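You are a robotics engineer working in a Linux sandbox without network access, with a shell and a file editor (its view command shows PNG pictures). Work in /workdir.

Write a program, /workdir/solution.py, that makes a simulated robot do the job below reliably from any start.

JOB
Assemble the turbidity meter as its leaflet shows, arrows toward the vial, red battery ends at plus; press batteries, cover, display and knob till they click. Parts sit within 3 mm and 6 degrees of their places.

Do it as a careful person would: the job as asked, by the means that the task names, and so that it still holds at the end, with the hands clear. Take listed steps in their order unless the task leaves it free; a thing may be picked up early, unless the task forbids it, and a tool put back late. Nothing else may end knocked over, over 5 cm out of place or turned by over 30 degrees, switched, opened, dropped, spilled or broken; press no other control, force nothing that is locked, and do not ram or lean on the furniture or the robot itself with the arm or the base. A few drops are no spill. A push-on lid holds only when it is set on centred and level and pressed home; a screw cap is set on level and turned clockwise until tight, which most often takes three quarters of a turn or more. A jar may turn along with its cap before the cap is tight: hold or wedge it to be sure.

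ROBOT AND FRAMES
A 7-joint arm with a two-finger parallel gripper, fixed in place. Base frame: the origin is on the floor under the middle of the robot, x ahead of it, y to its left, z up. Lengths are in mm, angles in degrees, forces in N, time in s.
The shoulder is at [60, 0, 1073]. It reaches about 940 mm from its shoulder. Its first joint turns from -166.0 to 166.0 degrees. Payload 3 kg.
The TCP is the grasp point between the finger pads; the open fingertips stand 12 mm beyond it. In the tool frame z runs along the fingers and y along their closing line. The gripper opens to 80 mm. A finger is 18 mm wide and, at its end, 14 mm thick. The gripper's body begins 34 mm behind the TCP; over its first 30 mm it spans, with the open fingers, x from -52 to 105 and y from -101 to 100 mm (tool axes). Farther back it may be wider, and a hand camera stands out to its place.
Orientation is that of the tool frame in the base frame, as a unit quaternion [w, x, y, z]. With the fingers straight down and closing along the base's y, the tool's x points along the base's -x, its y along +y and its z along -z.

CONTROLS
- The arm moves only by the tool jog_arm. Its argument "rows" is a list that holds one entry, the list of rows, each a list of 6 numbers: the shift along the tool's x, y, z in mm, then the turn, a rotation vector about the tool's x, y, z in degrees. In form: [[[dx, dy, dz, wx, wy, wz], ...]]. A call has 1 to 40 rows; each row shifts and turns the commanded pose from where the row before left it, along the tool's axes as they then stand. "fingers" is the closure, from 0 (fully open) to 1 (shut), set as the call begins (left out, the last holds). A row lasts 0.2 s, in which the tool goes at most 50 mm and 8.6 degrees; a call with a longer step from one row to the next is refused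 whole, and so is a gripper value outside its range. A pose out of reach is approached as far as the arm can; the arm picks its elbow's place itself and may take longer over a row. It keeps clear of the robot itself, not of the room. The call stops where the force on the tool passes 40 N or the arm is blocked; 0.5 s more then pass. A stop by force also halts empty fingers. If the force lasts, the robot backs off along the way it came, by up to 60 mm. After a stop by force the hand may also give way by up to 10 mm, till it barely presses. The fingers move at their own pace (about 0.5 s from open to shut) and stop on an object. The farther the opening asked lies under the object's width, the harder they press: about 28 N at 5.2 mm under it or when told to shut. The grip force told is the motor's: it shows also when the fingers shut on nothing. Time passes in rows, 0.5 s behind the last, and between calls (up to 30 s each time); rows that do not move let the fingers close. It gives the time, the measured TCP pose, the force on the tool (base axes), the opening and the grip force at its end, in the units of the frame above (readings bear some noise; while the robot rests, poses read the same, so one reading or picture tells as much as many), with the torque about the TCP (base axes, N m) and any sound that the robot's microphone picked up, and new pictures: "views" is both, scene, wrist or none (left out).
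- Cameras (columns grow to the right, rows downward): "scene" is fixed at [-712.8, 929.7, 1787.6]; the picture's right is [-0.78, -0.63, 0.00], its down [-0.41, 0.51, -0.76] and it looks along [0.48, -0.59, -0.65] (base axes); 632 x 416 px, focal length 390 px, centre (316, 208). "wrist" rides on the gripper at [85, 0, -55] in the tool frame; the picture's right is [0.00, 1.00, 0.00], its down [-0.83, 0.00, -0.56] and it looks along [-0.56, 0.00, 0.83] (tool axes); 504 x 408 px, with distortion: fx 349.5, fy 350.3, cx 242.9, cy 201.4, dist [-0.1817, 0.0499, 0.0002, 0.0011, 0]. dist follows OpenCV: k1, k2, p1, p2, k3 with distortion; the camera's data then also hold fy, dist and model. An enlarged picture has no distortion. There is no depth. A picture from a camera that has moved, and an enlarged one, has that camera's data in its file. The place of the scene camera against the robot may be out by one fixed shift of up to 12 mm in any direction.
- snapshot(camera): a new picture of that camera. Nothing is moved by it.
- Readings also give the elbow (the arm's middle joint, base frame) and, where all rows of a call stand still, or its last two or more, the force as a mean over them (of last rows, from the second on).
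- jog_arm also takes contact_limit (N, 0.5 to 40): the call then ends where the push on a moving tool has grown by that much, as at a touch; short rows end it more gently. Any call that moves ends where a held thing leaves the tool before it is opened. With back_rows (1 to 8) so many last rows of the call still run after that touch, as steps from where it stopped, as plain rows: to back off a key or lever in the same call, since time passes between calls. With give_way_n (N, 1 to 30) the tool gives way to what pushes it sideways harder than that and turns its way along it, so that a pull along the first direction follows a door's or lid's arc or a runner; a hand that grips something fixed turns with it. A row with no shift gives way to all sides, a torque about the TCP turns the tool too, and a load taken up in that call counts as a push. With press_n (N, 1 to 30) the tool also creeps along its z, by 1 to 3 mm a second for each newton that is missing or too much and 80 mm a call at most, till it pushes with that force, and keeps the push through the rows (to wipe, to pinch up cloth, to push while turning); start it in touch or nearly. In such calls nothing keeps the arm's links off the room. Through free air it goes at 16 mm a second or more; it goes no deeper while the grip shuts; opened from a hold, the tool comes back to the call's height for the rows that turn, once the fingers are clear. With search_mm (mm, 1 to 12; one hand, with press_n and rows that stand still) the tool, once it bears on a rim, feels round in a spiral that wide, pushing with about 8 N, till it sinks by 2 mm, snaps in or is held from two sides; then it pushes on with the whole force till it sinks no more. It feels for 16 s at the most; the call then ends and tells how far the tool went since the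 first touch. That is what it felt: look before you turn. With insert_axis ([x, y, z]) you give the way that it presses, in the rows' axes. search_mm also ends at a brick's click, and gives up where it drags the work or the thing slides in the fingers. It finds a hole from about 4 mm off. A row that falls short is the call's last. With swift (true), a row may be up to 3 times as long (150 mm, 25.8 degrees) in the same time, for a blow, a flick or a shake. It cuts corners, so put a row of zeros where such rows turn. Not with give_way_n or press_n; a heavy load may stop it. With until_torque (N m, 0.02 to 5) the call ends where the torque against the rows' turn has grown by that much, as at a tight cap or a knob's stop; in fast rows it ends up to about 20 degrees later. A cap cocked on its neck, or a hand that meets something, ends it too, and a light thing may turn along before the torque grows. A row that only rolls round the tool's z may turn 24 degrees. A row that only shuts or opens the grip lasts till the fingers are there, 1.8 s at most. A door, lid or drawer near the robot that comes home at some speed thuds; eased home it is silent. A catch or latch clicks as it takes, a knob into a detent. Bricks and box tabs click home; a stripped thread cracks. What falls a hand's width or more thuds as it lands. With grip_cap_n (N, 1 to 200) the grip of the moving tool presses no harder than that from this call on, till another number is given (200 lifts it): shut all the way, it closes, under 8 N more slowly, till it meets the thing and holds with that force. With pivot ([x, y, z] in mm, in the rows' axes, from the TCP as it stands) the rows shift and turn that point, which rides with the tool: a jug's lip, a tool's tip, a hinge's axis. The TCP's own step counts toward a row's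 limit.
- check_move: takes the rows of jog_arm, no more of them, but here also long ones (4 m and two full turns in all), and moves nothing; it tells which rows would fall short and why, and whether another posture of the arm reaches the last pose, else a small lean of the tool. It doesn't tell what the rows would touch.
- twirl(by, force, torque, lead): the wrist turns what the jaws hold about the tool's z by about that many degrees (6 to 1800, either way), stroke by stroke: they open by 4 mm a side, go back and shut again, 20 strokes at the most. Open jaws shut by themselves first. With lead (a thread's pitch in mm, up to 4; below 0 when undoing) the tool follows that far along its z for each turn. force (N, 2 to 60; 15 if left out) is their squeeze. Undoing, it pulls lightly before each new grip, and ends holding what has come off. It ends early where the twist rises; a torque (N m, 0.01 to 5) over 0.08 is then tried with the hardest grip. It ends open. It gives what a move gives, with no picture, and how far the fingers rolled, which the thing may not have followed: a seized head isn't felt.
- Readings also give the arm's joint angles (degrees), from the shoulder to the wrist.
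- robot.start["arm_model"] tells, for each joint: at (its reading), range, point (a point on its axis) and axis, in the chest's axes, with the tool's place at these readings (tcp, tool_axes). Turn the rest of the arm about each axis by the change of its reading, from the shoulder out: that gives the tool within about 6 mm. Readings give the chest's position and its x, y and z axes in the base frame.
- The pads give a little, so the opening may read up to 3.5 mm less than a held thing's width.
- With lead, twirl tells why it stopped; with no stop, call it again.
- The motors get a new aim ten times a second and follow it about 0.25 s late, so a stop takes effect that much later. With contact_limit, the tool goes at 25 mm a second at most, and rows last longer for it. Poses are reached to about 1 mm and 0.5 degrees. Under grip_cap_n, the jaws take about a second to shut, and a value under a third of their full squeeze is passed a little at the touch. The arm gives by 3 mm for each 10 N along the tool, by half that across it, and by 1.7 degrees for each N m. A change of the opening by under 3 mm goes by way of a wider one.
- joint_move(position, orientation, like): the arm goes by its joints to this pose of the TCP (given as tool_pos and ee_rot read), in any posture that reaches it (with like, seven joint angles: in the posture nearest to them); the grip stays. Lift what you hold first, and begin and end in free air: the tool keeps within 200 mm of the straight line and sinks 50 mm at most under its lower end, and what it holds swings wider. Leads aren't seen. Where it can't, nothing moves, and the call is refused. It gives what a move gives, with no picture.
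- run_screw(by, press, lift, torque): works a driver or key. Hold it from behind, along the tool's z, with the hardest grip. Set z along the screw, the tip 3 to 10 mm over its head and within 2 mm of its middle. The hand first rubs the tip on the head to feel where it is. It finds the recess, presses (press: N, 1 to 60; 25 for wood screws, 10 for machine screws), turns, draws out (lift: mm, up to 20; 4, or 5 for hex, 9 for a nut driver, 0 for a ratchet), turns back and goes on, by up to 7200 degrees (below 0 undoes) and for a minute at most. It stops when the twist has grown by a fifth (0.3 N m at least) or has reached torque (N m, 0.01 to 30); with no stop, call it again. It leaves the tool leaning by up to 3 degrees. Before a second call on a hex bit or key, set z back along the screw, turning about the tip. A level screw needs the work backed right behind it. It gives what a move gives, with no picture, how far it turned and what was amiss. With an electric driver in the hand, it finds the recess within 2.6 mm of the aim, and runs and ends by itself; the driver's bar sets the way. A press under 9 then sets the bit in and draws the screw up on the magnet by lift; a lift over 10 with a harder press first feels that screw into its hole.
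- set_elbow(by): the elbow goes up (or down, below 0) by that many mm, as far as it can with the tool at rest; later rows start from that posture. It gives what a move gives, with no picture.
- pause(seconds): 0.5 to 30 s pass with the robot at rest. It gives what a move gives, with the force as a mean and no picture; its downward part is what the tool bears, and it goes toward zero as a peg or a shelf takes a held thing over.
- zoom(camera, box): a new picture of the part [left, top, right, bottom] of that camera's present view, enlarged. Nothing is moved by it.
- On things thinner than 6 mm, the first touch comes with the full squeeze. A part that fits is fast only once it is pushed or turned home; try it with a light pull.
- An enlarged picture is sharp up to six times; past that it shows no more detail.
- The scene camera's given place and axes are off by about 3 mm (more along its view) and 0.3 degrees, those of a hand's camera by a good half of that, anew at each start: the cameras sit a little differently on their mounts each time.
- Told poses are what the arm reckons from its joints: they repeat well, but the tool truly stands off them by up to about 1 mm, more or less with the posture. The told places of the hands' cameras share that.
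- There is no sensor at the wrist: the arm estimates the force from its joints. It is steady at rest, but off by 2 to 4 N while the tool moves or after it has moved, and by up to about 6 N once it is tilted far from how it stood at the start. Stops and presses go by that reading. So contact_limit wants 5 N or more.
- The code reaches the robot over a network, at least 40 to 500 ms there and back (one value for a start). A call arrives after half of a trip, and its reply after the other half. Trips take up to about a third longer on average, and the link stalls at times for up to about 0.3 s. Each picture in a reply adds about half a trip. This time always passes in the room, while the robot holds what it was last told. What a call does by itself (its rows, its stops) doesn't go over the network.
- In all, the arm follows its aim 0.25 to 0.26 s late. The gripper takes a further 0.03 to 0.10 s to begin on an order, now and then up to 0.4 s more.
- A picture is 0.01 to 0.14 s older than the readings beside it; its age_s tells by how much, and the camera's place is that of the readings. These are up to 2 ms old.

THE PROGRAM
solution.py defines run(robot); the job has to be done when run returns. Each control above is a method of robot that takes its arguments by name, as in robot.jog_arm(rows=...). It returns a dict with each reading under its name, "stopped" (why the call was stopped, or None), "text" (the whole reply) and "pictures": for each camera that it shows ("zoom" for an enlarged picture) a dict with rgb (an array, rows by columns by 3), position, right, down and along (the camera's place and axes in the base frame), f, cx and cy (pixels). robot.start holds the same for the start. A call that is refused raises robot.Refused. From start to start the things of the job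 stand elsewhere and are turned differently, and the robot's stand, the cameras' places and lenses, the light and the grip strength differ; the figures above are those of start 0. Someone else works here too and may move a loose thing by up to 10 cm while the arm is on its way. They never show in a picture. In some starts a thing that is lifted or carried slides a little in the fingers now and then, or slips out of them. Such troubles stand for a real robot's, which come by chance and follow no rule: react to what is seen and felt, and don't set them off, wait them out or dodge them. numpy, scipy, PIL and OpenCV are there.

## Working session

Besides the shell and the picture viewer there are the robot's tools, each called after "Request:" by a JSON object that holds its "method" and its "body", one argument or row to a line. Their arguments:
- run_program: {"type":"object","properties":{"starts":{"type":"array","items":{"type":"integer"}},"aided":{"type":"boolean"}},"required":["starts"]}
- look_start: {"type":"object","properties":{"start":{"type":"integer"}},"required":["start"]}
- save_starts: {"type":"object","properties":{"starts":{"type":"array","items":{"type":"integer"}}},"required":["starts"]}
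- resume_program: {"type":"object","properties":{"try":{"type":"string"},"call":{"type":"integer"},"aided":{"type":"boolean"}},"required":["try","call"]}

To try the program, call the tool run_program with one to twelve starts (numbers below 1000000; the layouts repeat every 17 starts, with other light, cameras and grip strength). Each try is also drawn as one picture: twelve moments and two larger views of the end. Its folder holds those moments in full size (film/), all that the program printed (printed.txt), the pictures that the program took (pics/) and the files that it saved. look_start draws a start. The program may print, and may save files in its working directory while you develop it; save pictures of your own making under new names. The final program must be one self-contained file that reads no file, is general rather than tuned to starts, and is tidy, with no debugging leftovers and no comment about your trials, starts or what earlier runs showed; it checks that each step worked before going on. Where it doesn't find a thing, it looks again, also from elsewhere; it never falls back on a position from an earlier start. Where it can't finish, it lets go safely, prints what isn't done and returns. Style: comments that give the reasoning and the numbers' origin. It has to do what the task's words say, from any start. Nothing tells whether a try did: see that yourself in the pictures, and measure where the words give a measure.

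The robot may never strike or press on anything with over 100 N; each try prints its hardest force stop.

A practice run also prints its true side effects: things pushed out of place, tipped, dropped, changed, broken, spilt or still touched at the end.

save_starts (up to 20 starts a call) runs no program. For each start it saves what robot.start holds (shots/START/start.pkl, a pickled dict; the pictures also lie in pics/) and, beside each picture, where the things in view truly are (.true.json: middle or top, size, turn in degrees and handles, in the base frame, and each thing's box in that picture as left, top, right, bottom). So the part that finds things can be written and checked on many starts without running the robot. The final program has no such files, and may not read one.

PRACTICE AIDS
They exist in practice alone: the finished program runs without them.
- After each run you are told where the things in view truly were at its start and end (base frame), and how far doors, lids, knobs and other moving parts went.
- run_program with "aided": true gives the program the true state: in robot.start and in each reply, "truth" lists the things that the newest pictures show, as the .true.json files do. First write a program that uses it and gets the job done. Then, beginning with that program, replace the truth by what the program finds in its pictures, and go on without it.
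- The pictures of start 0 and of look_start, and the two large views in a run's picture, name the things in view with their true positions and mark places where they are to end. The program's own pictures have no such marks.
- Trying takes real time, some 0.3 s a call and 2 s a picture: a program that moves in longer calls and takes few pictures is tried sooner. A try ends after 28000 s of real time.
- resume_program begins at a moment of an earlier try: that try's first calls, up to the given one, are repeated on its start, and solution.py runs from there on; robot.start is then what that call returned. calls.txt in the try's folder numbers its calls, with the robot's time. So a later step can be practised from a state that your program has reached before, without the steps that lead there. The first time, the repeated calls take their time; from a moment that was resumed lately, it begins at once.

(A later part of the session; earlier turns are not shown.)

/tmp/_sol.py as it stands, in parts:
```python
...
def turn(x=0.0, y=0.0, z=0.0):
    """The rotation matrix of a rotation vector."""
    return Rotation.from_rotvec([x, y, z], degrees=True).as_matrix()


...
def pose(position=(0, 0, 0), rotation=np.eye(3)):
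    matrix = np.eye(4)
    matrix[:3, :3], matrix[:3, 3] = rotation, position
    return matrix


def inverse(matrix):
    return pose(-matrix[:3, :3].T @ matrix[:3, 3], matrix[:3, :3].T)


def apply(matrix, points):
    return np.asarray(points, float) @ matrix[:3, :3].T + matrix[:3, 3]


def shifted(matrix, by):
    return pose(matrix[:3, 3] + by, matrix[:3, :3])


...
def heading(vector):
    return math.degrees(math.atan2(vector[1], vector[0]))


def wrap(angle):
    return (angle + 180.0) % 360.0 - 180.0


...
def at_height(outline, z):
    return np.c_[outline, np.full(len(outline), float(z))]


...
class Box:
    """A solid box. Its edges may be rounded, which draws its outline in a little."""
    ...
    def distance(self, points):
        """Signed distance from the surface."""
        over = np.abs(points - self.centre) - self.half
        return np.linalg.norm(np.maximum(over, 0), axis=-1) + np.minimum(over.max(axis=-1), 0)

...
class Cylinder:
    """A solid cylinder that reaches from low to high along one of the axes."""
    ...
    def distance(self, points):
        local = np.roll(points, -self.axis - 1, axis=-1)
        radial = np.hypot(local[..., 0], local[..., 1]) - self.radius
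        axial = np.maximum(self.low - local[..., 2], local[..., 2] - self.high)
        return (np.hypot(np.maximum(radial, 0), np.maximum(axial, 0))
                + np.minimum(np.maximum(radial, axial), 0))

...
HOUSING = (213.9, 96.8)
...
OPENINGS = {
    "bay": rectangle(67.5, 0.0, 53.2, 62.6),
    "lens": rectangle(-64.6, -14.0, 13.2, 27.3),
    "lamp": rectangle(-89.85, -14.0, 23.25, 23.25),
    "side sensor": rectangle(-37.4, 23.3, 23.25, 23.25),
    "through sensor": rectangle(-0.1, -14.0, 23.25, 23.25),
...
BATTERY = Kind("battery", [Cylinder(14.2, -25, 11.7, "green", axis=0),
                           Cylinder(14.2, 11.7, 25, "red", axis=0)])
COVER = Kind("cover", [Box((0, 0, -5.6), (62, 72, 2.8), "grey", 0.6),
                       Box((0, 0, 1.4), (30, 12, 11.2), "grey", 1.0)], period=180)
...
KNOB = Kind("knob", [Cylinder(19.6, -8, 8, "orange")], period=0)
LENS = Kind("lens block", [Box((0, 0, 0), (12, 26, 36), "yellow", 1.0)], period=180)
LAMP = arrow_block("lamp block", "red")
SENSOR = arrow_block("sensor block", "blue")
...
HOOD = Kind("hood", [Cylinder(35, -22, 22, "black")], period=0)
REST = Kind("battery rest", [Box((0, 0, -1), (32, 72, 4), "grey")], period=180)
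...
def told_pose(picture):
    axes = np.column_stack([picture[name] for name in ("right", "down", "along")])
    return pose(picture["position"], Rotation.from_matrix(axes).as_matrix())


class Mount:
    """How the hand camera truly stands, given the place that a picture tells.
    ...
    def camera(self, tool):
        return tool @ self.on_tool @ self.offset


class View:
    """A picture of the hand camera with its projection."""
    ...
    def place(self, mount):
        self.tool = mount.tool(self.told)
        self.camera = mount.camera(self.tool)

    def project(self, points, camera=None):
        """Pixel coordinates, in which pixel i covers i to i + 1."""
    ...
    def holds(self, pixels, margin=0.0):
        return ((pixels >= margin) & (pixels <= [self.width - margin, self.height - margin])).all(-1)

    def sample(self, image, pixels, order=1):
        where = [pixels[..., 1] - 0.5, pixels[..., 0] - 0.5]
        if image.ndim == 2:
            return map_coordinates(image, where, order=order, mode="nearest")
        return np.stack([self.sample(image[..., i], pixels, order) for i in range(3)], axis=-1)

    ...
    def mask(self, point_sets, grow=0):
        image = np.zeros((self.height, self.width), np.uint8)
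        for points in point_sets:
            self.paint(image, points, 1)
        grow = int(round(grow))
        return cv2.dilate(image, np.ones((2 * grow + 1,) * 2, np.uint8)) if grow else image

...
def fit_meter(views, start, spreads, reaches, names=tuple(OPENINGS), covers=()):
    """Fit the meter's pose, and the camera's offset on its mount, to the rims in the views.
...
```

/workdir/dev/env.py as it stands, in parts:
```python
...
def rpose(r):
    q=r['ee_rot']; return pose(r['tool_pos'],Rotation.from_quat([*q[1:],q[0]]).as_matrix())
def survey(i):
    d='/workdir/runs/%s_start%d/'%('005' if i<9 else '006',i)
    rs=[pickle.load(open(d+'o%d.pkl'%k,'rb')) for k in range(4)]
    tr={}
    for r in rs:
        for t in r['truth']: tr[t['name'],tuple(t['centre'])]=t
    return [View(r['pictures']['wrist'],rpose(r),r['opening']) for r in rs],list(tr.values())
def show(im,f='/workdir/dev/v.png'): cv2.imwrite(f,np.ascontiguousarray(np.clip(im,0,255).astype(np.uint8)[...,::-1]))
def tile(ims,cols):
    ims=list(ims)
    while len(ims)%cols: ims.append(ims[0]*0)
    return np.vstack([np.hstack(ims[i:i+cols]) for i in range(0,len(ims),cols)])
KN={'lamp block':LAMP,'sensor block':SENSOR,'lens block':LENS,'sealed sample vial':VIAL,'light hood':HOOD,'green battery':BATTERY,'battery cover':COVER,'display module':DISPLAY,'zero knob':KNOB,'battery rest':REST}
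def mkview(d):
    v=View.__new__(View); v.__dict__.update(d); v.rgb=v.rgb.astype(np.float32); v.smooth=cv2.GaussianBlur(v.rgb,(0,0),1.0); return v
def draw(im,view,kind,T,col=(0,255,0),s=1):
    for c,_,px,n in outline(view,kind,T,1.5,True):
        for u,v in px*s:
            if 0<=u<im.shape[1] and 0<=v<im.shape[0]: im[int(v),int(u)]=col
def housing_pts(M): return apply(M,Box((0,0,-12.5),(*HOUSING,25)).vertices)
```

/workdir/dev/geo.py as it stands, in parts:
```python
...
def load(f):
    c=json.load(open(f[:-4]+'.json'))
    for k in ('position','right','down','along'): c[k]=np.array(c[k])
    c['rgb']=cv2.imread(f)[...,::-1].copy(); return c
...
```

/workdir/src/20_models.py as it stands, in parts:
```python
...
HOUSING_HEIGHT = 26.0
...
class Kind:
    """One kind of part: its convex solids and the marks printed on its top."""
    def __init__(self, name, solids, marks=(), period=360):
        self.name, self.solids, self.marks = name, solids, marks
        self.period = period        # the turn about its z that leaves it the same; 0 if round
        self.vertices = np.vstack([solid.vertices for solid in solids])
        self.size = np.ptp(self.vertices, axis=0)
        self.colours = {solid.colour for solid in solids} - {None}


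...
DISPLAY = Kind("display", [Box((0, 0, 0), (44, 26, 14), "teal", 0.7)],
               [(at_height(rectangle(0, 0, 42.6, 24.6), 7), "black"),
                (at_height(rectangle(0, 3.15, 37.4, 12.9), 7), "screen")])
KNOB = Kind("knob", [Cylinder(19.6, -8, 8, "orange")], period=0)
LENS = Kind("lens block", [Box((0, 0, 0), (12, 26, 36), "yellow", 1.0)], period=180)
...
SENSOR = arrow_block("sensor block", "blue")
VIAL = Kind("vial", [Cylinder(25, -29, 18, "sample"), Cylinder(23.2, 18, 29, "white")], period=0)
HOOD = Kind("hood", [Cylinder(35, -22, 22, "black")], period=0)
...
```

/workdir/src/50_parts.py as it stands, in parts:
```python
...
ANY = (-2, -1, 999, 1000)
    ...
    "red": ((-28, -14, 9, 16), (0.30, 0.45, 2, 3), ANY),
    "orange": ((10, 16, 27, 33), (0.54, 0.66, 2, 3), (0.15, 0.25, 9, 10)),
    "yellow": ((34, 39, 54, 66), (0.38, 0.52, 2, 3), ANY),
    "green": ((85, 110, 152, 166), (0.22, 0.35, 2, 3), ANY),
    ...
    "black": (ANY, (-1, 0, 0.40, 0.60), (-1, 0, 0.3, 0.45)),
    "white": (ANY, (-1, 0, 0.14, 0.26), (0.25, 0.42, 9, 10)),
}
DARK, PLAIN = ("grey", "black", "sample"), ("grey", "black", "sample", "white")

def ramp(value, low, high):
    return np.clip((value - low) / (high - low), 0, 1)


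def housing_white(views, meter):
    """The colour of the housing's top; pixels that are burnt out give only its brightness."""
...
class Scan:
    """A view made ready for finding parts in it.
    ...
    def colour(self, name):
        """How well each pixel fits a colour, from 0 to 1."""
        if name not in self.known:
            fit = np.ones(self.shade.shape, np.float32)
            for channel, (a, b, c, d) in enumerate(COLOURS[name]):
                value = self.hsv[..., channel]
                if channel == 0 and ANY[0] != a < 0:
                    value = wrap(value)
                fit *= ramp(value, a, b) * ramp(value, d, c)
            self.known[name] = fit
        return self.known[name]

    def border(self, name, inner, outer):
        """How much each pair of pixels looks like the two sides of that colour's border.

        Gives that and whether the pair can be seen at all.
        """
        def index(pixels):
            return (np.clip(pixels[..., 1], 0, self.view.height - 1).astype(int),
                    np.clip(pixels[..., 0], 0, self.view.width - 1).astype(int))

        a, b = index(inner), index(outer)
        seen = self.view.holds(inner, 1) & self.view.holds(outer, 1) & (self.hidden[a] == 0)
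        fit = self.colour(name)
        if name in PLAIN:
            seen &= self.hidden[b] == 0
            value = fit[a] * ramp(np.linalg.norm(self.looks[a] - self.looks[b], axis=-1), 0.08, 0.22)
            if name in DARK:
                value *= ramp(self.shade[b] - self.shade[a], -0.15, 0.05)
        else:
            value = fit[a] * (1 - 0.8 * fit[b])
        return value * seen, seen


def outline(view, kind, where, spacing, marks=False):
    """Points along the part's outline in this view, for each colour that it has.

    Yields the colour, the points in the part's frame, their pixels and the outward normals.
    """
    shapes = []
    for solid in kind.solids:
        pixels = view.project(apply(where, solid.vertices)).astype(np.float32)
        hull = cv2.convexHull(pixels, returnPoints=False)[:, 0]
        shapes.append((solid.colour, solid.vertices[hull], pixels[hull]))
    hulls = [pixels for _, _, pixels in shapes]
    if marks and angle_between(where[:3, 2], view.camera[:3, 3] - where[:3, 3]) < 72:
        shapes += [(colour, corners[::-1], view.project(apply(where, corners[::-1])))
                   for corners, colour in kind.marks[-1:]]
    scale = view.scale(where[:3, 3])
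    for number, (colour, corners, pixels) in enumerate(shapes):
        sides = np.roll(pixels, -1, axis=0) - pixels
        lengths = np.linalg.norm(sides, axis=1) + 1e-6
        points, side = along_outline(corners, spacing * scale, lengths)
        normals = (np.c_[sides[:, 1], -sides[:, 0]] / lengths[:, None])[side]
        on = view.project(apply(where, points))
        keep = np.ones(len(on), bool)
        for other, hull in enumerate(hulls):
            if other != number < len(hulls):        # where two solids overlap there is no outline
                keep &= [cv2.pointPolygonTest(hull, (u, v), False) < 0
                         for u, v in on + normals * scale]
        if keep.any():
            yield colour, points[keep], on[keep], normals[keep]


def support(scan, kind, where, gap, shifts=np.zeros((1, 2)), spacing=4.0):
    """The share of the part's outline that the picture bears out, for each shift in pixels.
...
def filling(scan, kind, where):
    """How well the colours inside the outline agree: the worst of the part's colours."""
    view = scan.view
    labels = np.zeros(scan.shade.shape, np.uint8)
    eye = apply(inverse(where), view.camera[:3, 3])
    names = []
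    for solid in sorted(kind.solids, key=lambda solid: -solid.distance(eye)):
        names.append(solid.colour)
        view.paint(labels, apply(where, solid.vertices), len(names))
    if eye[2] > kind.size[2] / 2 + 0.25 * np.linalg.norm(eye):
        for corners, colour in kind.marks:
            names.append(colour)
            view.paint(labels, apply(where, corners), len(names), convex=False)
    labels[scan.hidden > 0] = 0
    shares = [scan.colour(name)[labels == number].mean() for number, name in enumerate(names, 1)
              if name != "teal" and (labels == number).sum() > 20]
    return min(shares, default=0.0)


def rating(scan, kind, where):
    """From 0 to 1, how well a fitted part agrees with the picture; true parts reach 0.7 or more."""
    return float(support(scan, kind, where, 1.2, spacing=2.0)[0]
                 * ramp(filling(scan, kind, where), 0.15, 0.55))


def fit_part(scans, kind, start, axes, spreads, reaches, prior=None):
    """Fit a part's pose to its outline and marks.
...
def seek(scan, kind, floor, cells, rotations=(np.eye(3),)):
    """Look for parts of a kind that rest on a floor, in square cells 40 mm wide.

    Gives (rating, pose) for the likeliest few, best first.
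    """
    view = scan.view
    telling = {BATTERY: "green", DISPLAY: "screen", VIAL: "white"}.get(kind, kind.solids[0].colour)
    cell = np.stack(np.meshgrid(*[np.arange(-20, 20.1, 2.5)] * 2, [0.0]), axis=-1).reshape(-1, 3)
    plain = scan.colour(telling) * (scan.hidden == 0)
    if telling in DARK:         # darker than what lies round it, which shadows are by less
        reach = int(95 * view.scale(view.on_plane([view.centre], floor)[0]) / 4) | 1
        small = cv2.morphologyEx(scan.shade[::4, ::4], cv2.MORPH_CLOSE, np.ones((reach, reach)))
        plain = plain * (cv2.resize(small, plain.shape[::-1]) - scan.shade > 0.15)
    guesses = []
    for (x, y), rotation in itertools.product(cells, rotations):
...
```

View /workdir/dev/v.png

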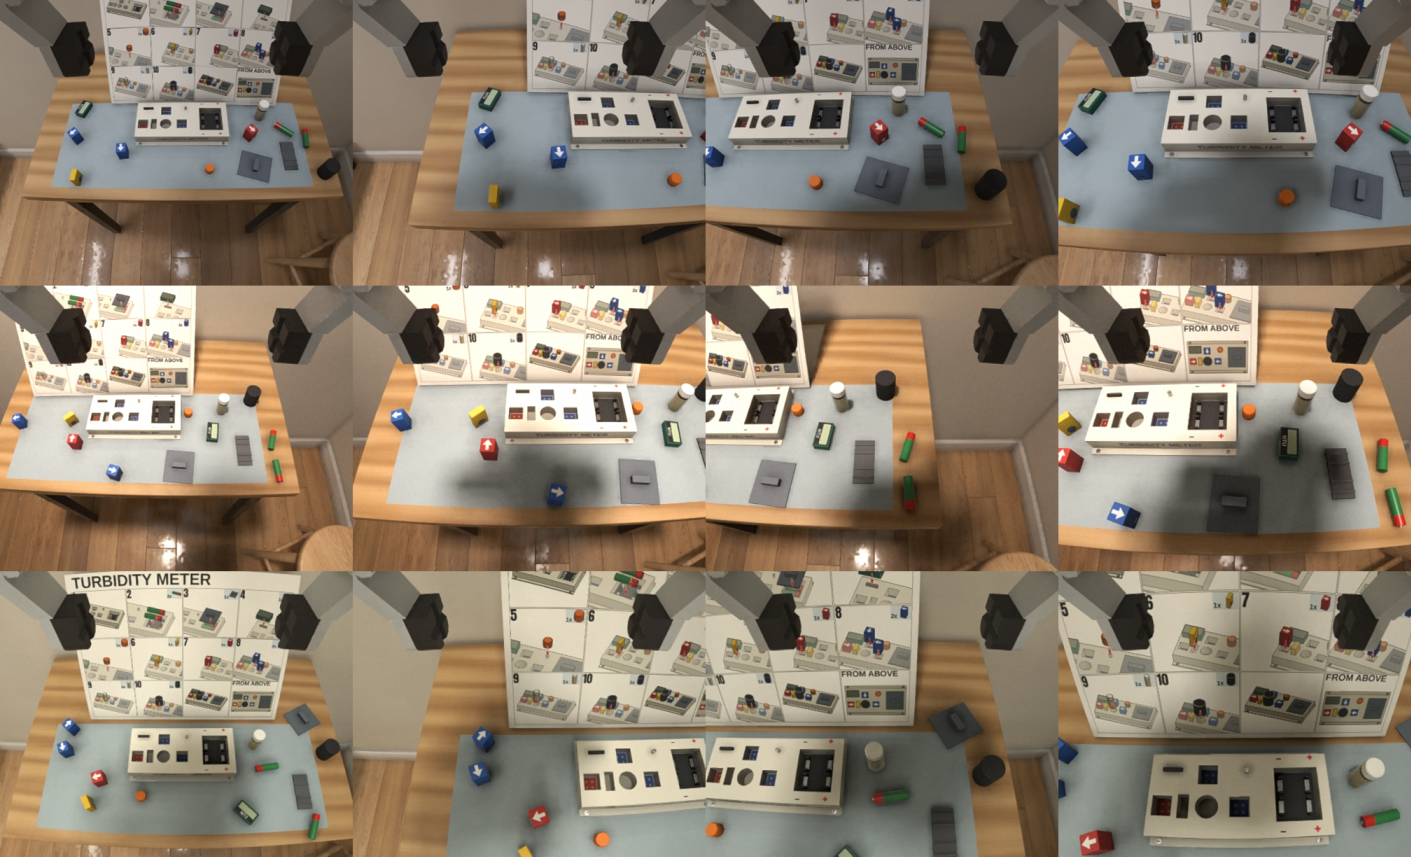

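```bash
cd /workdir; python - <<'E'
s=open('dev/env.py').read()
s=s.replace("return [View(r['pictures']['wrist'],rpose(r),r['opening']) for r in rs],list(tr.values())",
"""st=pickle.load(open('/workdir/shots/%d/start.pkl'%i,'rb'))
    mt=Mount([rpose(st)],[told_pose(st['pictures']['wrist'])])
    vs=[View(r['pictures']['wrist'],mt,r['opening']) for r in rs]
    M,off=pickle.load(open('/workdir/dev/meters.pkl','rb'))[i][:2]
    M=shifted(M,-mt.shift); M[2,3]=766
    M,off,e,n=fit_meter(vs,M,(5,5,.3,2,2,.2),(6,3,2))
    mt.offset=off
    for v in vs: v.place(mt)
    return vs,list(tr.values()),M""")
open('dev/env.py','w').write(s)
s=open('src/20_models.py').read()
s+='''# The leaflet's sheet, in a frame in the middle of its lower edge with z up along the sheet.
LEAFLET = Kind("leaflet", [Box((0, 0, 161.5), (420, 0.2, 323), "white")])
LEAFLET_LEAN = 35.0
'''
open('src/20_models.py','w').write(s)
s=open('src/50_parts.py').read()
s+='''

def find_leaflet(scans, meter):
    """Fit the leaflet, which leans back behind the meter, to its outline; gives (support, pose)."""
    def agreement(where):
        return np.mean([support(scan, LEAFLET, where, 5.0, spacing=12.0)[0] for scan in scans])

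    lean = turn(x=-LEAFLET_LEAN)
    guesses = [meter @ pose((x, y, -HOUSING_HEIGHT), lean)
               for x in range(-120, 121, 8) for y in range(52, 125, 8)]
    where = fit_part(scans, LEAFLET, max(guesses, key=agreement), meter[:3, :3],
                     (8, 8, 0.5, 0.3, 0.1, 2), (8, 4, 3))
    return agreement(where), where
'''
open('src/50_parts.py','w').write(s)
E
cat > dev/t.py <<'E'
from env import *
out=[]
for i in range(17):
    vs,tr,M=survey(i); out.append((M,[dict(v.__dict__,smooth=None) for v in vs],tr))
    white=housing_white(vs,M)
    sc=[Scan(v,white,[housing_pts(M)]) for v in vs[1:3]]
    t=time.time(); s,L=find_leaflet(sc,M); l=inverse(M)@L
    tt=[t for t in tr if t['name']=='leaflet'][0]; c=apply(inverse(M),tt['centre'])
    print(i,round(s,2),l[:3,3],round(heading(l[:3,0]),1),'truth',c,round(tt['yaw']-heading(M[:3,0]),1),'diff',(c-l[:3,3])[:2],tt['size'],round(time.time()-t,1))
pickle.dump(out,open('/workdir/dev/surv.pkl','wb'))
E
python dev/t.py
```

```text
0 0.36 [ 29.59  58.11 -17.71] -1.4 truth [ 31.57 153.15 106.99] -1.0 diff [ 1.98 95.05] [420.0, 193.0, 265.0] 0.3
1 0.53 [ -0.72  82.8  -29.06] 1.7 truth [  1.12 171.9  107.06] 1.0 diff [ 1.84 89.11] [420.0, 193.0, 265.0] 0.3
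2 0.48 [  8.6   84.69 -30.01] 1.4 truth [ 15.1  171.56 107.1 ] 0.9 diff [ 6.5  86.87] [420.0, 193.0, 265.0] 0.3
3 0.51 [ 15.68  72.59 -16.67] 0.1 truth [ 15.82 171.59 107.04] -0.2 diff [ 0.14 99.  ] [420.0, 193.0, 265.0] 0.3
4 0.51 [ -1.55  86.88 -29.82] 0.6 truth [ -0.73 175.86 107.11] 0.1 diff [ 0.82 88.98] [420.0, 193.0, 265.0] 0.3
5 0.47 [ -2.53  81.92 -28.77] 1.1 truth [  3.3  172.57 106.96] -0.0 diff [ 5.83 90.65] [420.0, 193.0, 265.0] 0.3
6 0.31 [-78.74  75.91 -23.64] 1.4 truth [-71.25 158.2  106.98] -0.1 diff [ 7.49 82.29] [420.0, 193.0, 265.0] 0.3
7 0.56 [-43.08  83.06 -26.81] -0.4 truth [-41.   168.19 106.84] -1.0 diff [ 2.08 85.13] [420.0, 193.0, 265.0] 0.3
8 0.51 [ -6.08  87.49 -28.29] 1.3 truth [ -5.2  175.06 107.02] -0.0 diff [ 0.87 87.57] [420.0, 193.0, 265.0] 0.3
9 0.5 [  0.95  78.43 -17.61] -0.1 truth [ -1.39 176.95 106.95] -0.0 diff [-2.34 98.52] [420.0, 193.0, 265.0] 0.3
10 0.51 [ -1.61  78.61 -17.54] -0.3 truth [ -1.68 171.61 107.08] 0.2 diff [-0.07 93.  ] [420.0, 193.0, 265.0] 0.3
11 0.42 [ -1.19  69.22 -13.69] 1.8 truth [ -1.32 156.14 107.04] -1.9 diff [-0.13 86.92] [420.0, 193.0, 265.0] 0.3
12 0.5 [ 37.77  75.09 -16.64] 1.2 truth [ 36.69 172.25 107.08] 0.9 diff [-1.08 97.16] [420.0, 193.0, 265.0] 0.3
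13 0.53 [ 18.01  73.36 -18.71] -0.8 truth [ 16.44 169.03 107.05] -1.2 diff [-1.58 95.68] [420.0, 193.0, 265.0] 0.3
14 0.48 [-14.39  77.64 -18.37] 1.5 truth [-16.53 177.24 106.96] 1.0 diff [-2.14 99.6 ] [420.0, 193.0, 265.0] 0.3
15 0.49 [ 18.07  81.71 -17.56] 0.3 truth [ 18.3  177.03 106.96] 0.4 diff [ 0.23 95.32] [420.0, 193.0, 265.0] 0.3
16 0.52 [  1.19  79.57 -19.71] 0.2 truth [  0.02 173.85 107.09] -0.1 diff [-1.17 94.28] [420.0, 193.0, 265.0] 0.3
```

```bash
cd /workdir; cat > dev/t.py <<'E'
from env import *
out=pickle.load(open('/workdir/dev/surv.pkl','rb')); ims=[]
for i in (9,6):
    M,ds,tr=out[i]; tt=[t for t in tr if t['name']=='leaflet'][0]
    L=pose(tt['centre'],turn(z=tt['yaw']))@pose((0,-96.5,-133),turn(x=-35))
    for k in (1,2):
        v=mkview(ds[k]); im=cv2.resize(v.rgb,None,fx=3,fy=3,interpolation=cv2.INTER_CUBIC); draw(im,v,LEAFLET,L,s=3)
        c=v.project(apply(L,[[-170 if k==1 else 170,0,45]]))[0]*3
        ims.append(cv2.getRectSubPix(im,(700,460),tuple(map(float,c)))[::-1,::-1])
show(tile(ims,2))
E
python dev/t.py
```

```text
(no output)
```

View /workdir/dev/v.png

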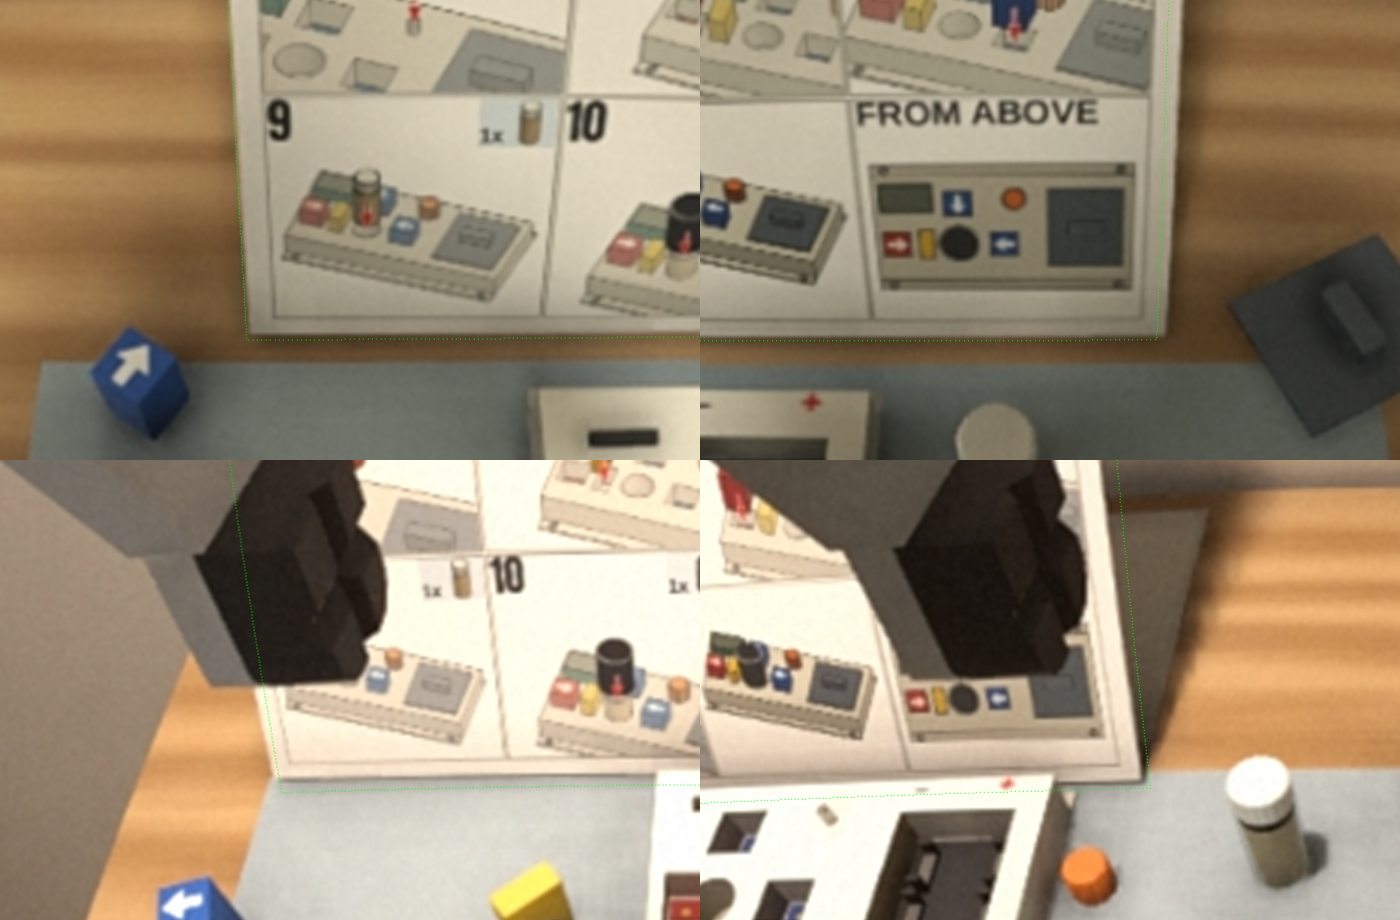

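```bash
cd /workdir; python - <<'E'
s=open('src/50_parts.py').read()
s=s.replace('''    "white": (ANY''','''    "paper": (ANY, (-1, 0, 0.22, 0.34), (0.2, 0.35, 9, 10)),
    "white": (ANY''').replace('''DARK, PLAIN = ("grey", "black", "sample"), ("grey", "black", "sample", "white")''','''DARK, LIGHT = ("grey", "black", "sample"), ("paper", "white")''')
s=s.replace('if name in PLAIN:','if name in DARK + LIGHT:')
s=s.replace('''                value *= ramp(self.shade[b] - self.shade[a], -0.15, 0.05)
''','''                value *= ramp(self.shade[b] - self.shade[a], -0.15, 0.05)
            elif name == "paper":
                value *= ramp(self.shade[a] - self.shade[b], -0.05, 0.15)
''')
s=s.replace('-HOUSING_HEIGHT), lean)','3 - HOUSING_HEIGHT), lean)').replace('(8, 8, 0.5, 0.3, 0.1, 2)','(8, 8, 0.01, 0.01, 0.01, 1)')
open('src/50_parts.py','w').write(s)
s=open('src/20_models.py').read().replace('(420, 0.2, 323), "white"','(420, 0.2, 323), "paper"')
open('src/20_models.py','w').write(s)
E
cat > dev/t.py <<'E'
from env import *
out=pickle.load(open('/workdir/dev/surv.pkl','rb'))
for i in range(17):
    M,ds,tr=out[i]; vs=[mkview(d) for d in ds]
    white=housing_white(vs,M)
    sc=[Scan(v,white,[housing_pts(M)]) for v in vs[1:4]]
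    s,L=find_leaflet(sc,M); l=inverse(M)@L
    tt=[t for t in tr if t['name']=='leaflet'][0]; c=apply(inverse(M),tt['centre'])
    print(i,round(s,2),l[:3,3],round(heading(l[:3,0])-(tt['yaw']-heading(M[:3,0])),1),'diff',(c-l[:3,3])[:2])
E
python dev/t.py
```

```text
0 0.32 [ 29.1   62.65 -22.99] -0.2 diff [ 2.47 90.5 ]
1 0.46 [  0.54  79.71 -22.99] 0.1 diff [ 0.58 92.19]
2 0.45 [ 15.72  80.34 -22.99] -0.3 diff [-0.62 91.22]
3 0.5 [ 14.63  77.89 -22.99] 0.5 diff [ 1.18 93.7 ]
4 0.47 [ -0.43  81.76 -22.99] -0.1 diff [-0.3 94.1]
5 0.42 [ -0.81  77.53 -22.99] 0.2 diff [ 4.11 95.04]
6 0.2 [-73.04  65.91 -22.99] -0.6 diff [ 1.79 92.29]
7 0.46 [-42.71  79.22 -22.99] -0.1 diff [ 1.7  88.98]
8 0.5 [ -4.79  83.3  -22.99] 0.3 diff [-0.41 91.76]
9 0.51 [ -0.38  80.91 -22.99] -0.1 diff [-1.01 96.04]
10 0.51 [ -1.57  82.02 -22.99] -0.3 diff [-0.11 89.59]
11 0.27 [ -0.98  54.72 -22.99] 2.2 diff [ -0.34 101.42]
12 0.51 [ 35.84  79.03 -22.99] 0.3 diff [ 0.85 93.22]
13 0.49 [ 18.34  76.96 -22.99] 0.7 diff [-1.91 92.08]
14 0.42 [-15.89  81.13 -22.99] 0.1 diff [-0.64 96.11]
15 0.49 [ 18.62  84.8  -22.99] -0.3 diff [-0.31 92.23]
16 0.49 [  1.13  81.11 -22.99] 0.0 diff [-1.11 92.75]
```

```bash
cd /workdir; python - <<'E'
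s=open('src/20_models.py').read()
s=s.replace('''VIAL = Kind("vial", [Cylinder(25, -29, 18, "sample"), Cylinder(23.2, 18, 29, "white")], period=0)''',
'''# The vial's glass hardly shows; the sample in it and the cap do.
VIAL = Kind("vial", [Cylinder(24.4, -29, 17), Cylinder(21.8, -27, 11.2, "sample"),
                     Cylinder(23.0, 16.5, 28.8, "white")], period=0)''').replace('Cylinder(19.6, -8, 8','Cylinder(19.3, -8, 8')
s=s.replace('''        self.colours = {solid.colour for solid in solids} - {None}
''','''
    def seen_from(self, eye):
        """The solids that show in a picture, the nearest first."""
        return sorted((s for s in self.solids if s.colour), key=lambda solid: solid.distance(eye))
''')
open('src/20_models.py','w').write(s)
s=open('src/50_parts.py').read()
s=s.replace('''    for solid in kind.solids:
        pixels = view.project(apply(where, solid.vertices)).astype(np.float32)''','''    for solid in kind.seen_from(apply(inverse(where), view.camera[:3, 3])):
        pixels = view.project(apply(where, solid.vertices)).astype(np.float32)''')
s=s.replace('''            if other != number < len(hulls):        # where two solids overlap there is no outline
''','''            # A solid's outline ends behind a nearer solid, and is lost before one of its colour.
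            if other != number < len(hulls) and (other < number or shapes[other][0] == colour):
''')
s=s.replace('''    for solid in sorted(kind.solids, key=lambda solid: -solid.distance(eye)):''','''    for solid in kind.seen_from(eye)[::-1]:''')
s=s.replace('if channel == 0 and ANY[0] != a < 0:','if channel == 0 and name == "red":')
s=s.replace('''              if name != "teal" and (labels == number).sum() > 20]''','''              if (kind is not DISPLAY or name == "screen") and (labels == number).sum() > 20]''')
s=s.replace('.get(kind, kind.solids[0].colour)','.get(kind, kind.solids[-1].colour)')
open('src/50_parts.py','w').write(s)
E
cat > dev/t.py <<'E'
from env import *
out=pickle.load(open('/workdir/dev/surv.pkl','rb'))
R={}
for i in range(17):
    M,ds,tr=out[i]; vs=[mkview(d) for d in ds]
    white=housing_white(vs,M)
    for k in (1,2):
        sc=Scan(vs[k],white)
        for t in tr:
            if t['name'] not in KN: continue
            K=KN[t['name']]; P=pose(t['centre'],turn(z=t['yaw']))
            px=vs[k].project(apply(P,K.vertices))
            if not vs[k].holds(px,5).all() or vs[k].sample(sc.hidden,px,0).any(): continue
            P2=fit_part([sc],K,P,np.eye(3),(5,5,.3,.1,.1,10),(4,2.5))
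            R.setdefault(K.name,[]).append((support(sc,K,P2,1.2,spacing=2.)[0],filling(sc,K,P2),np.linalg.norm(P2[:3,3]-P[:3,3]),i,k))
for n,r in R.items():
    r=np.array(r); print(n.ljust(13),len(r),'sup',np.percentile(r[:,0],[0,10,50]),'fill',np.percentile(r[:,1],[0,10,50]),'err',np.percentile(r[:,2],[50,100]),'worst',r[np.argsort(r[:,0]*np.minimum(r[:,1],.55))[:3],3:].astype(int).tolist())
E
python dev/t.py; grep -rh "would fall" runs/00[89]*/printed.txt | head -3 | cut -c1-400
```

```text
sensor block  35 sup [0.68 0.83 0.95] fill [0.08 0.37 0.54] err [2.93 6.03] worst [[6, 1], [10, 2], [13, 2]]
lens block    17 sup [0.33 0.58 0.85] fill [0.41 0.69 0.82] err [2.97 7.14] worst [[6, 1], [3, 2], [3, 1]]
display       16 sup [0.64 0.66 0.83] fill [0.95 0.97 0.99] err [2.87 5.9 ] worst [[13, 1], [6, 1], [5, 1]]
knob          21 sup [0.19 0.28 0.7 ] fill [0.08 0.41 0.67] err [2.48 6.93] worst [[3, 2], [6, 1], [6, 2]]
lamp block    19 sup [0.64 0.77 0.9 ] fill [0.55 0.59 0.67] err [2.52 4.59] worst [[2, 1], [6, 1], [12, 2]]
vial          23 sup [0.67 0.71 0.84] fill [0.68 0.77 0.81] err [2.4  4.97] worst [[12, 2], [16, 2], [9, 2]]
hood          16 sup [0.69 0.91 1.  ] fill [0.83 0.88 0.95] err [2.46 6.13] worst [[7, 2], [6, 2], [0, 2]]
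battery       32 sup [0.75 0.76 0.82] fill [0.68 0.69 0.77] err [2.41 5.7 ] worst [[3, 2], [4, 2], [6, 2]]
cover         22 sup [0.89 0.96 0.99] fill [0.95 0.98 1.  ] err [3.19 5.03] worst [[16, 2], [15, 1], [11, 2]]
battery rest  14 sup [0.55 0.98 1.  ] fill [0.51 0.99 1.  ] err [3.01 4.43] worst [[12, 2], [14, 2], [11, 2]]
{'stopped': None, 'text': 'would fall short: row 1, 2 (row 1: joint 4 at its end (1 is at the shoulder); short by 269.0 mm and 0.0 degrees; no clear posture reaches the last pose from here)', 'would fall short': 'row 1, 2 (row 1: joint 4 at its end (1 is at the shoulder); short by 269.0 mm and 0.0 degrees; no clear posture reaches the last pose from here)', 'pictures': {}}
```

```bash
cd /workdir; cat > dev/t.py <<'E'
from env import *
out=pickle.load(open('/workdir/dev/surv.pkl','rb'))
ims=[]
for n,l in (('zero knob',[(3,2),(6,1),(6,2),(0,2),(13,1)]),('lens block',[(6,1),(3,2),(3,1)]),('sensor block',[(6,1),(10,2)])):
  for i,k in l:
    M,ds,tr=out[i]; vs=[mkview(d) for d in ds]; white=housing_white(vs,M); sc=Scan(vs[k],white); v=vs[k]
    for t in tr:
        if t['name']!=n: continue
        K=KN[n]; P=pose(t['centre'],turn(z=t['yaw']))
        if not v.holds(v.project(P[:3,3]),10): continue
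        P2=fit_part([sc],K,P,np.eye(3),(5,5,.3,.1,.1,10),(4,2.5))
        m=cv2.erode(v.mask([apply(P2,K.vertices)]),np.ones((3,3)))>0
        print(n,i,k,white.astype(int),np.percentile(sc.hsv[m],[10,50,90],axis=0).T.round(2).tolist().__repr__().replace('0000','')[:0],np.percentile(sc.hsv[m],[10,50,90],axis=0).T.ravel())
        c=v.project(P2[:3,3]); im=cv2.resize(v.rgb,None,fx=4,fy=4,interpolation=cv2.INTER_CUBIC); draw(im,v,K,P2,s=4)
        ims.append(cv2.getRectSubPix(im,(220,220),tuple(map(float,c*4)))[::-1,::-1]); break
show(tile(ims,5))
E
python dev/t.py
```

```text
zero knob 3 2 [210 195 177]  [  8.83  19.39 297.55   0.01   0.14   0.61   0.27   0.86   0.96]
zero knob 6 1 [254 234 203]  [19.49 26.32 30.61  0.24  0.63  0.74  0.61  0.94  1.  ]
zero knob 6 2 [254 234 203]  [20.33 24.78 27.48  0.47  0.64  0.75  0.49  0.87  1.  ]
zero knob 0 2 [208 200 189]  [20.1  22.28 22.6   0.53  0.7   0.76  0.39  0.86  0.93]
zero knob 13 1 [191 178 156]  [22.36 23.99 24.5   0.63  0.82  0.84  0.5   0.67  0.7 ]
lens block 6 1 [254 234 203]  [44.44 47.83 67.87  0.24  0.5   0.71  0.38  0.63  1.06]
lens block 3 2 [210 195 177]  [44.88 46.52 48.21  0.35  0.66  0.73  0.28  0.5   0.9 ]
lens block 3 1 [210 195 177]  [44.88 46.71 48.52  0.29  0.69  0.77  0.35  0.51  0.92]
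sensor block 6 1 [254 234 203]  [221.63 223.72 233.35   0.09   0.58   0.66   0.27   0.36   0.54]
sensor block 10 2 [202 193 169]  [220.57 222.8  224.9    0.22   0.61   0.68   0.28   0.7    1.11]
```

View /workdir/dev/v.png

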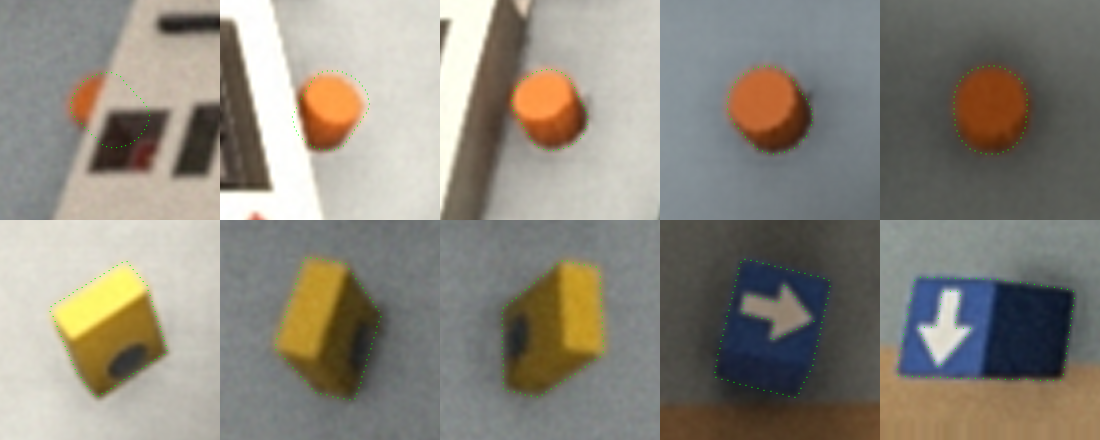

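```bash
cd /workdir; python - <<'E'
s=open('src/50_parts.py').read()
s=s.replace('"orange": ((10, 16, 27, 33), (0.54, 0.66, 2, 3), (0.15, 0.25, 9, 10)),','"orange": ((10, 16, 29, 35), (0.36, 0.52, 2, 3), (0.08, 0.16, 9, 10)),')
s=s.replace('"yellow": ((34, 39, 54, 66), (0.38, 0.52, 2, 3), ANY),','"yellow": ((34, 39, 60, 75), (0.28, 0.44, 2, 3), ANY),')
s=s.replace('''        else:
            value = fit[a] * (1 - 0.8 * fit[b])
''','''        elif name == "orange":      # the table's wood has the same hue, but is paler
            value = fit[a] * ramp(self.hsv[a][..., 1] - self.hsv[b][..., 1], 0.04, 0.12)
        else:
            value = fit[a] * (1 - 0.8 * fit[b])
''')
s+='''

class Thing:
    """A part, or the battery rest, at a pose."""

    def __init__(self, kind, where):
        self.kind, self.where = kind, where

    @property
    def vertices(self):
        return apply(self.where, self.kind.vertices)

    def overlaps(self, other):
        """Whether the middle of one lies in the other."""
        return any(solid.distance(apply(inverse(a.where), b.where[:3, 3])) < 4
                   for a, b in ((self, other), (other, self)) for solid in a.kind.solids)


def table_cells(meter, leaflet):
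    """Middles of the 40 mm cells of the table that neither the meter nor the leaflet covers."""
    grid = np.stack(np.meshgrid(np.arange(-400, 401, 40), np.arange(-200, 201, 40)), -1).reshape(-1, 2)
    cells = apply(meter, at_height(grid, 0))
    return cells[is_open(cells, meter, leaflet, -20)][:, :2]


def is_open(points, meter, leaflet, margin):
    """Whether points lie, seen from above, by a margin off the housing and the leaflet."""
    on_meter = apply(inverse(meter), points)
    behind = apply(inverse(leaflet @ pose(rotation=turn(x=LEAFLET_LEAN))), points)
    return ((np.abs(on_meter[..., :2]) > np.array(HOUSING) / 2 + margin).any(axis=-1)
            & ((np.abs(behind[..., 0]) > LEAFLET.size[0] / 2 + margin) | (behind[..., 1] < -margin)))


def agreed_rating(scans, thing):
    """The mean of a thing's two best ratings in the views that hold all of it."""
    ratings = sorted(rating(scan, thing.kind, thing.where) for scan in scans
                     if scan.view.holds(scan.view.project(thing.vertices)).all())[-2:]
    return sum(ratings) / (2 if len(ratings) == 2 else 1.2)


def map_table(scans, meter, leaflet, wanted):
    """Find things that stand on the table; wanted lists a kind once for each of its things.

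    Gives (rating, thing) for the best that do not overlap.
    """
    cells, floor = table_cells(meter, leaflet), meter[2, 3] - HOUSING_HEIGHT
    candidates = []
    for kind in dict.fromkeys(wanted):
        guesses = sorted((guess for scan in scans for guess in seek(scan, kind, floor, cells)),
                         key=lambda guess: -guess[0])
        tried = []
        for score, where in guesses:
            if (score < 0.3 or not is_open(where[:3, 3], meter, leaflet, 3)
                    or any(np.linalg.norm(where[:3, 3] - other[:3, 3]) < 6 for other in tried)):
                continue
            tried.append(where)
            # Several views together also give the height: a battery may lie on its rest.
            near = [scan for scan in scans if scan.view.holds(scan.view.project(where[:3, 3]))]
            spreads = (4, 4, 3 if kind is BATTERY else 0.02, 0.01, 0.01, 5)
            thing = Thing(kind, fit_part(near, kind, where, np.eye(3), spreads, (4, 2)))
            candidates.append((agreed_rating(near, thing), thing))
    found, wanted = [], list(wanted)
    for score, thing in sorted(candidates, key=lambda candidate: -candidate[0]):
        if thing.kind in wanted and not any(
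                thing.overlaps(other) for _, other in found if {thing.kind, other.kind} != {BATTERY, REST}):
            wanted.remove(thing.kind)
            found.append((score, thing))
    map_table.all = candidates
    return found
'''
open('src/50_parts.py','w').write(s)
E
cat > dev/t.py <<'E'
from env import *
out=pickle.load(open('/workdir/dev/surv.pkl','rb'))
W=[BATTERY,BATTERY,COVER,DISPLAY,KNOB,LENS,LAMP,SENSOR,SENSOR,VIAL,HOOD,REST]
def job(i):
    M,ds,tr=out[i]; vs=[mkview(d) for d in ds]
    white=housing_white(vs,M); t0=time.time()
    _,L=find_leaflet([Scan(v,white,[housing_pts(M)]) for v in vs[1:4]],M)
    sc=[Scan(v,white,[apply(M,at_height(o,0)) for o in OPENINGS.values()]) for v in vs[1:]]
    f=map_table(sc,M,L,W); o=[]
    def err(th):
        c=[(np.linalg.norm(th.where[:3,3]-t['centre']),wrap(heading(th.where[:3,0])-t['yaw'])) for t in tr if KN.get(t['name']) is th.kind]
        d,a=min(c); p=th.kind.period
        return d,(0 if p==0 else (a+p/2)%p-p/2)
    for s,th in f:
        d,a=err(th)
        if s<.7 or d>6 or abs(a)>6: o.append('%s %.2f d%.0f a%.0f'%(th.kind.name,s,d,a))
    fa=sorted([(round(s,2),th.kind.name) for s,th in map_table.all if err(th)[0]>10])[-2:]
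    return '%d n=%d %s | false %s %.0fs'%(i,len(f),'; '.join(o),fa,time.time()-t0)
from multiprocessing import Pool
with Pool(2) as p:
    for r in p.imap(job,range(17)): print(r)
E
OMP_NUM_THREADS=1 python dev/t.py
```

```text
0 n=12 battery 0.73 d10 a-0; battery 0.66 d2 a0; sensor block 0.63 d3 a-0 | false [(0.45, 'cover'), (0.73, 'battery')] 15s
1 n=8 cover 0.22 d334 a44; battery rest 0.06 d222 a-85; battery 0.00 d3 a1; display 0.00 d5 a179 | false [(0.41, 'hood'), (0.41, 'lens block')] 12s
2 n=12 sensor block 0.39 d6 a1 | false [(0.45, 'cover'), (0.48, 'battery rest')] 13s
3 n=12 battery 0.71 d10 a-1; battery 0.67 d13 a0 | false [(0.67, 'battery'), (0.71, 'battery')] 14s
4 n=12 sensor block 0.31 d0 a0 | false [(0.61, 'vial'), (0.67, 'battery rest')] 17s
5 n=12 sensor block 0.70 d4 a-1; display 0.58 d5 a-0 | false [(0.55, 'battery rest'), (0.61, 'battery rest')] 18s
6 n=11 lamp block 0.61 d1 a-0; lens block 0.43 d1 a0 | false [(0.57, 'battery rest'), (0.64, 'battery rest')] 15s
7 n=11 battery 0.72 d6 a1; knob 0.67 d6 a0; sensor block 0.46 d5 a-1 | false [(0.41, 'cover'), (0.66, 'battery rest')] 15s
8 n=12 sensor block 0.62 d2 a-0 | false [(0.55, 'battery rest'), (0.67, 'battery rest')] 15s
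9 n=11 battery rest 0.51 d232 a89; display 0.00 d10 a-90; lens block 0.00 d2 a-6 | false [(0.51, 'battery rest'), (0.52, 'battery rest')] 12s
10 n=12 lens block 0.80 d8 a1; battery 0.75 d10 a-1; vial 0.68 d5 a0; battery 0.66 d4 a-0 | false [(0.43, 'cover'), (0.75, 'battery')] 13s
11 n=12 battery 0.72 d10 a-0; display 0.69 d0 a0 | false [(0.58, 'hood'), (0.64, 'battery rest')] 14s
12 n=12 battery 0.77 d7 a0; battery 0.70 d1 a-1; display 0.66 d3 a0; vial 0.65 d1 a0; battery rest 0.62 d1 a0; hood 0.24 d214 a0; sensor block 0.00 d1 a0 | false [(0.56, 'hood'), (0.69, 'battery rest')] 15s
13 n=12 battery 0.73 d11 a0; display 0.67 d3 a0 | false [(0.62, 'battery rest'), (0.73, 'battery')] 16s
14 n=12 display 0.69 d3 a0; sensor block 0.54 d3 a1 | false [(0.54, 'cover'), (0.66, 'battery rest')] 17s
15 n=12 display 0.71 d6 a0; sensor block 0.56 d6 a0; hood 0.22 d185 a0 | false [(0.51, 'hood'), (0.55, 'battery rest')] 15s
16 n=12 battery 0.77 d7 a-0; battery rest 0.44 d243 a-89; sensor block 0.37 d4 a-1; hood 0.36 d180 a0; battery 0.00 d3 a0 | false [(0.44, 'battery rest'), (0.44, 'battery rest')] 14s
```

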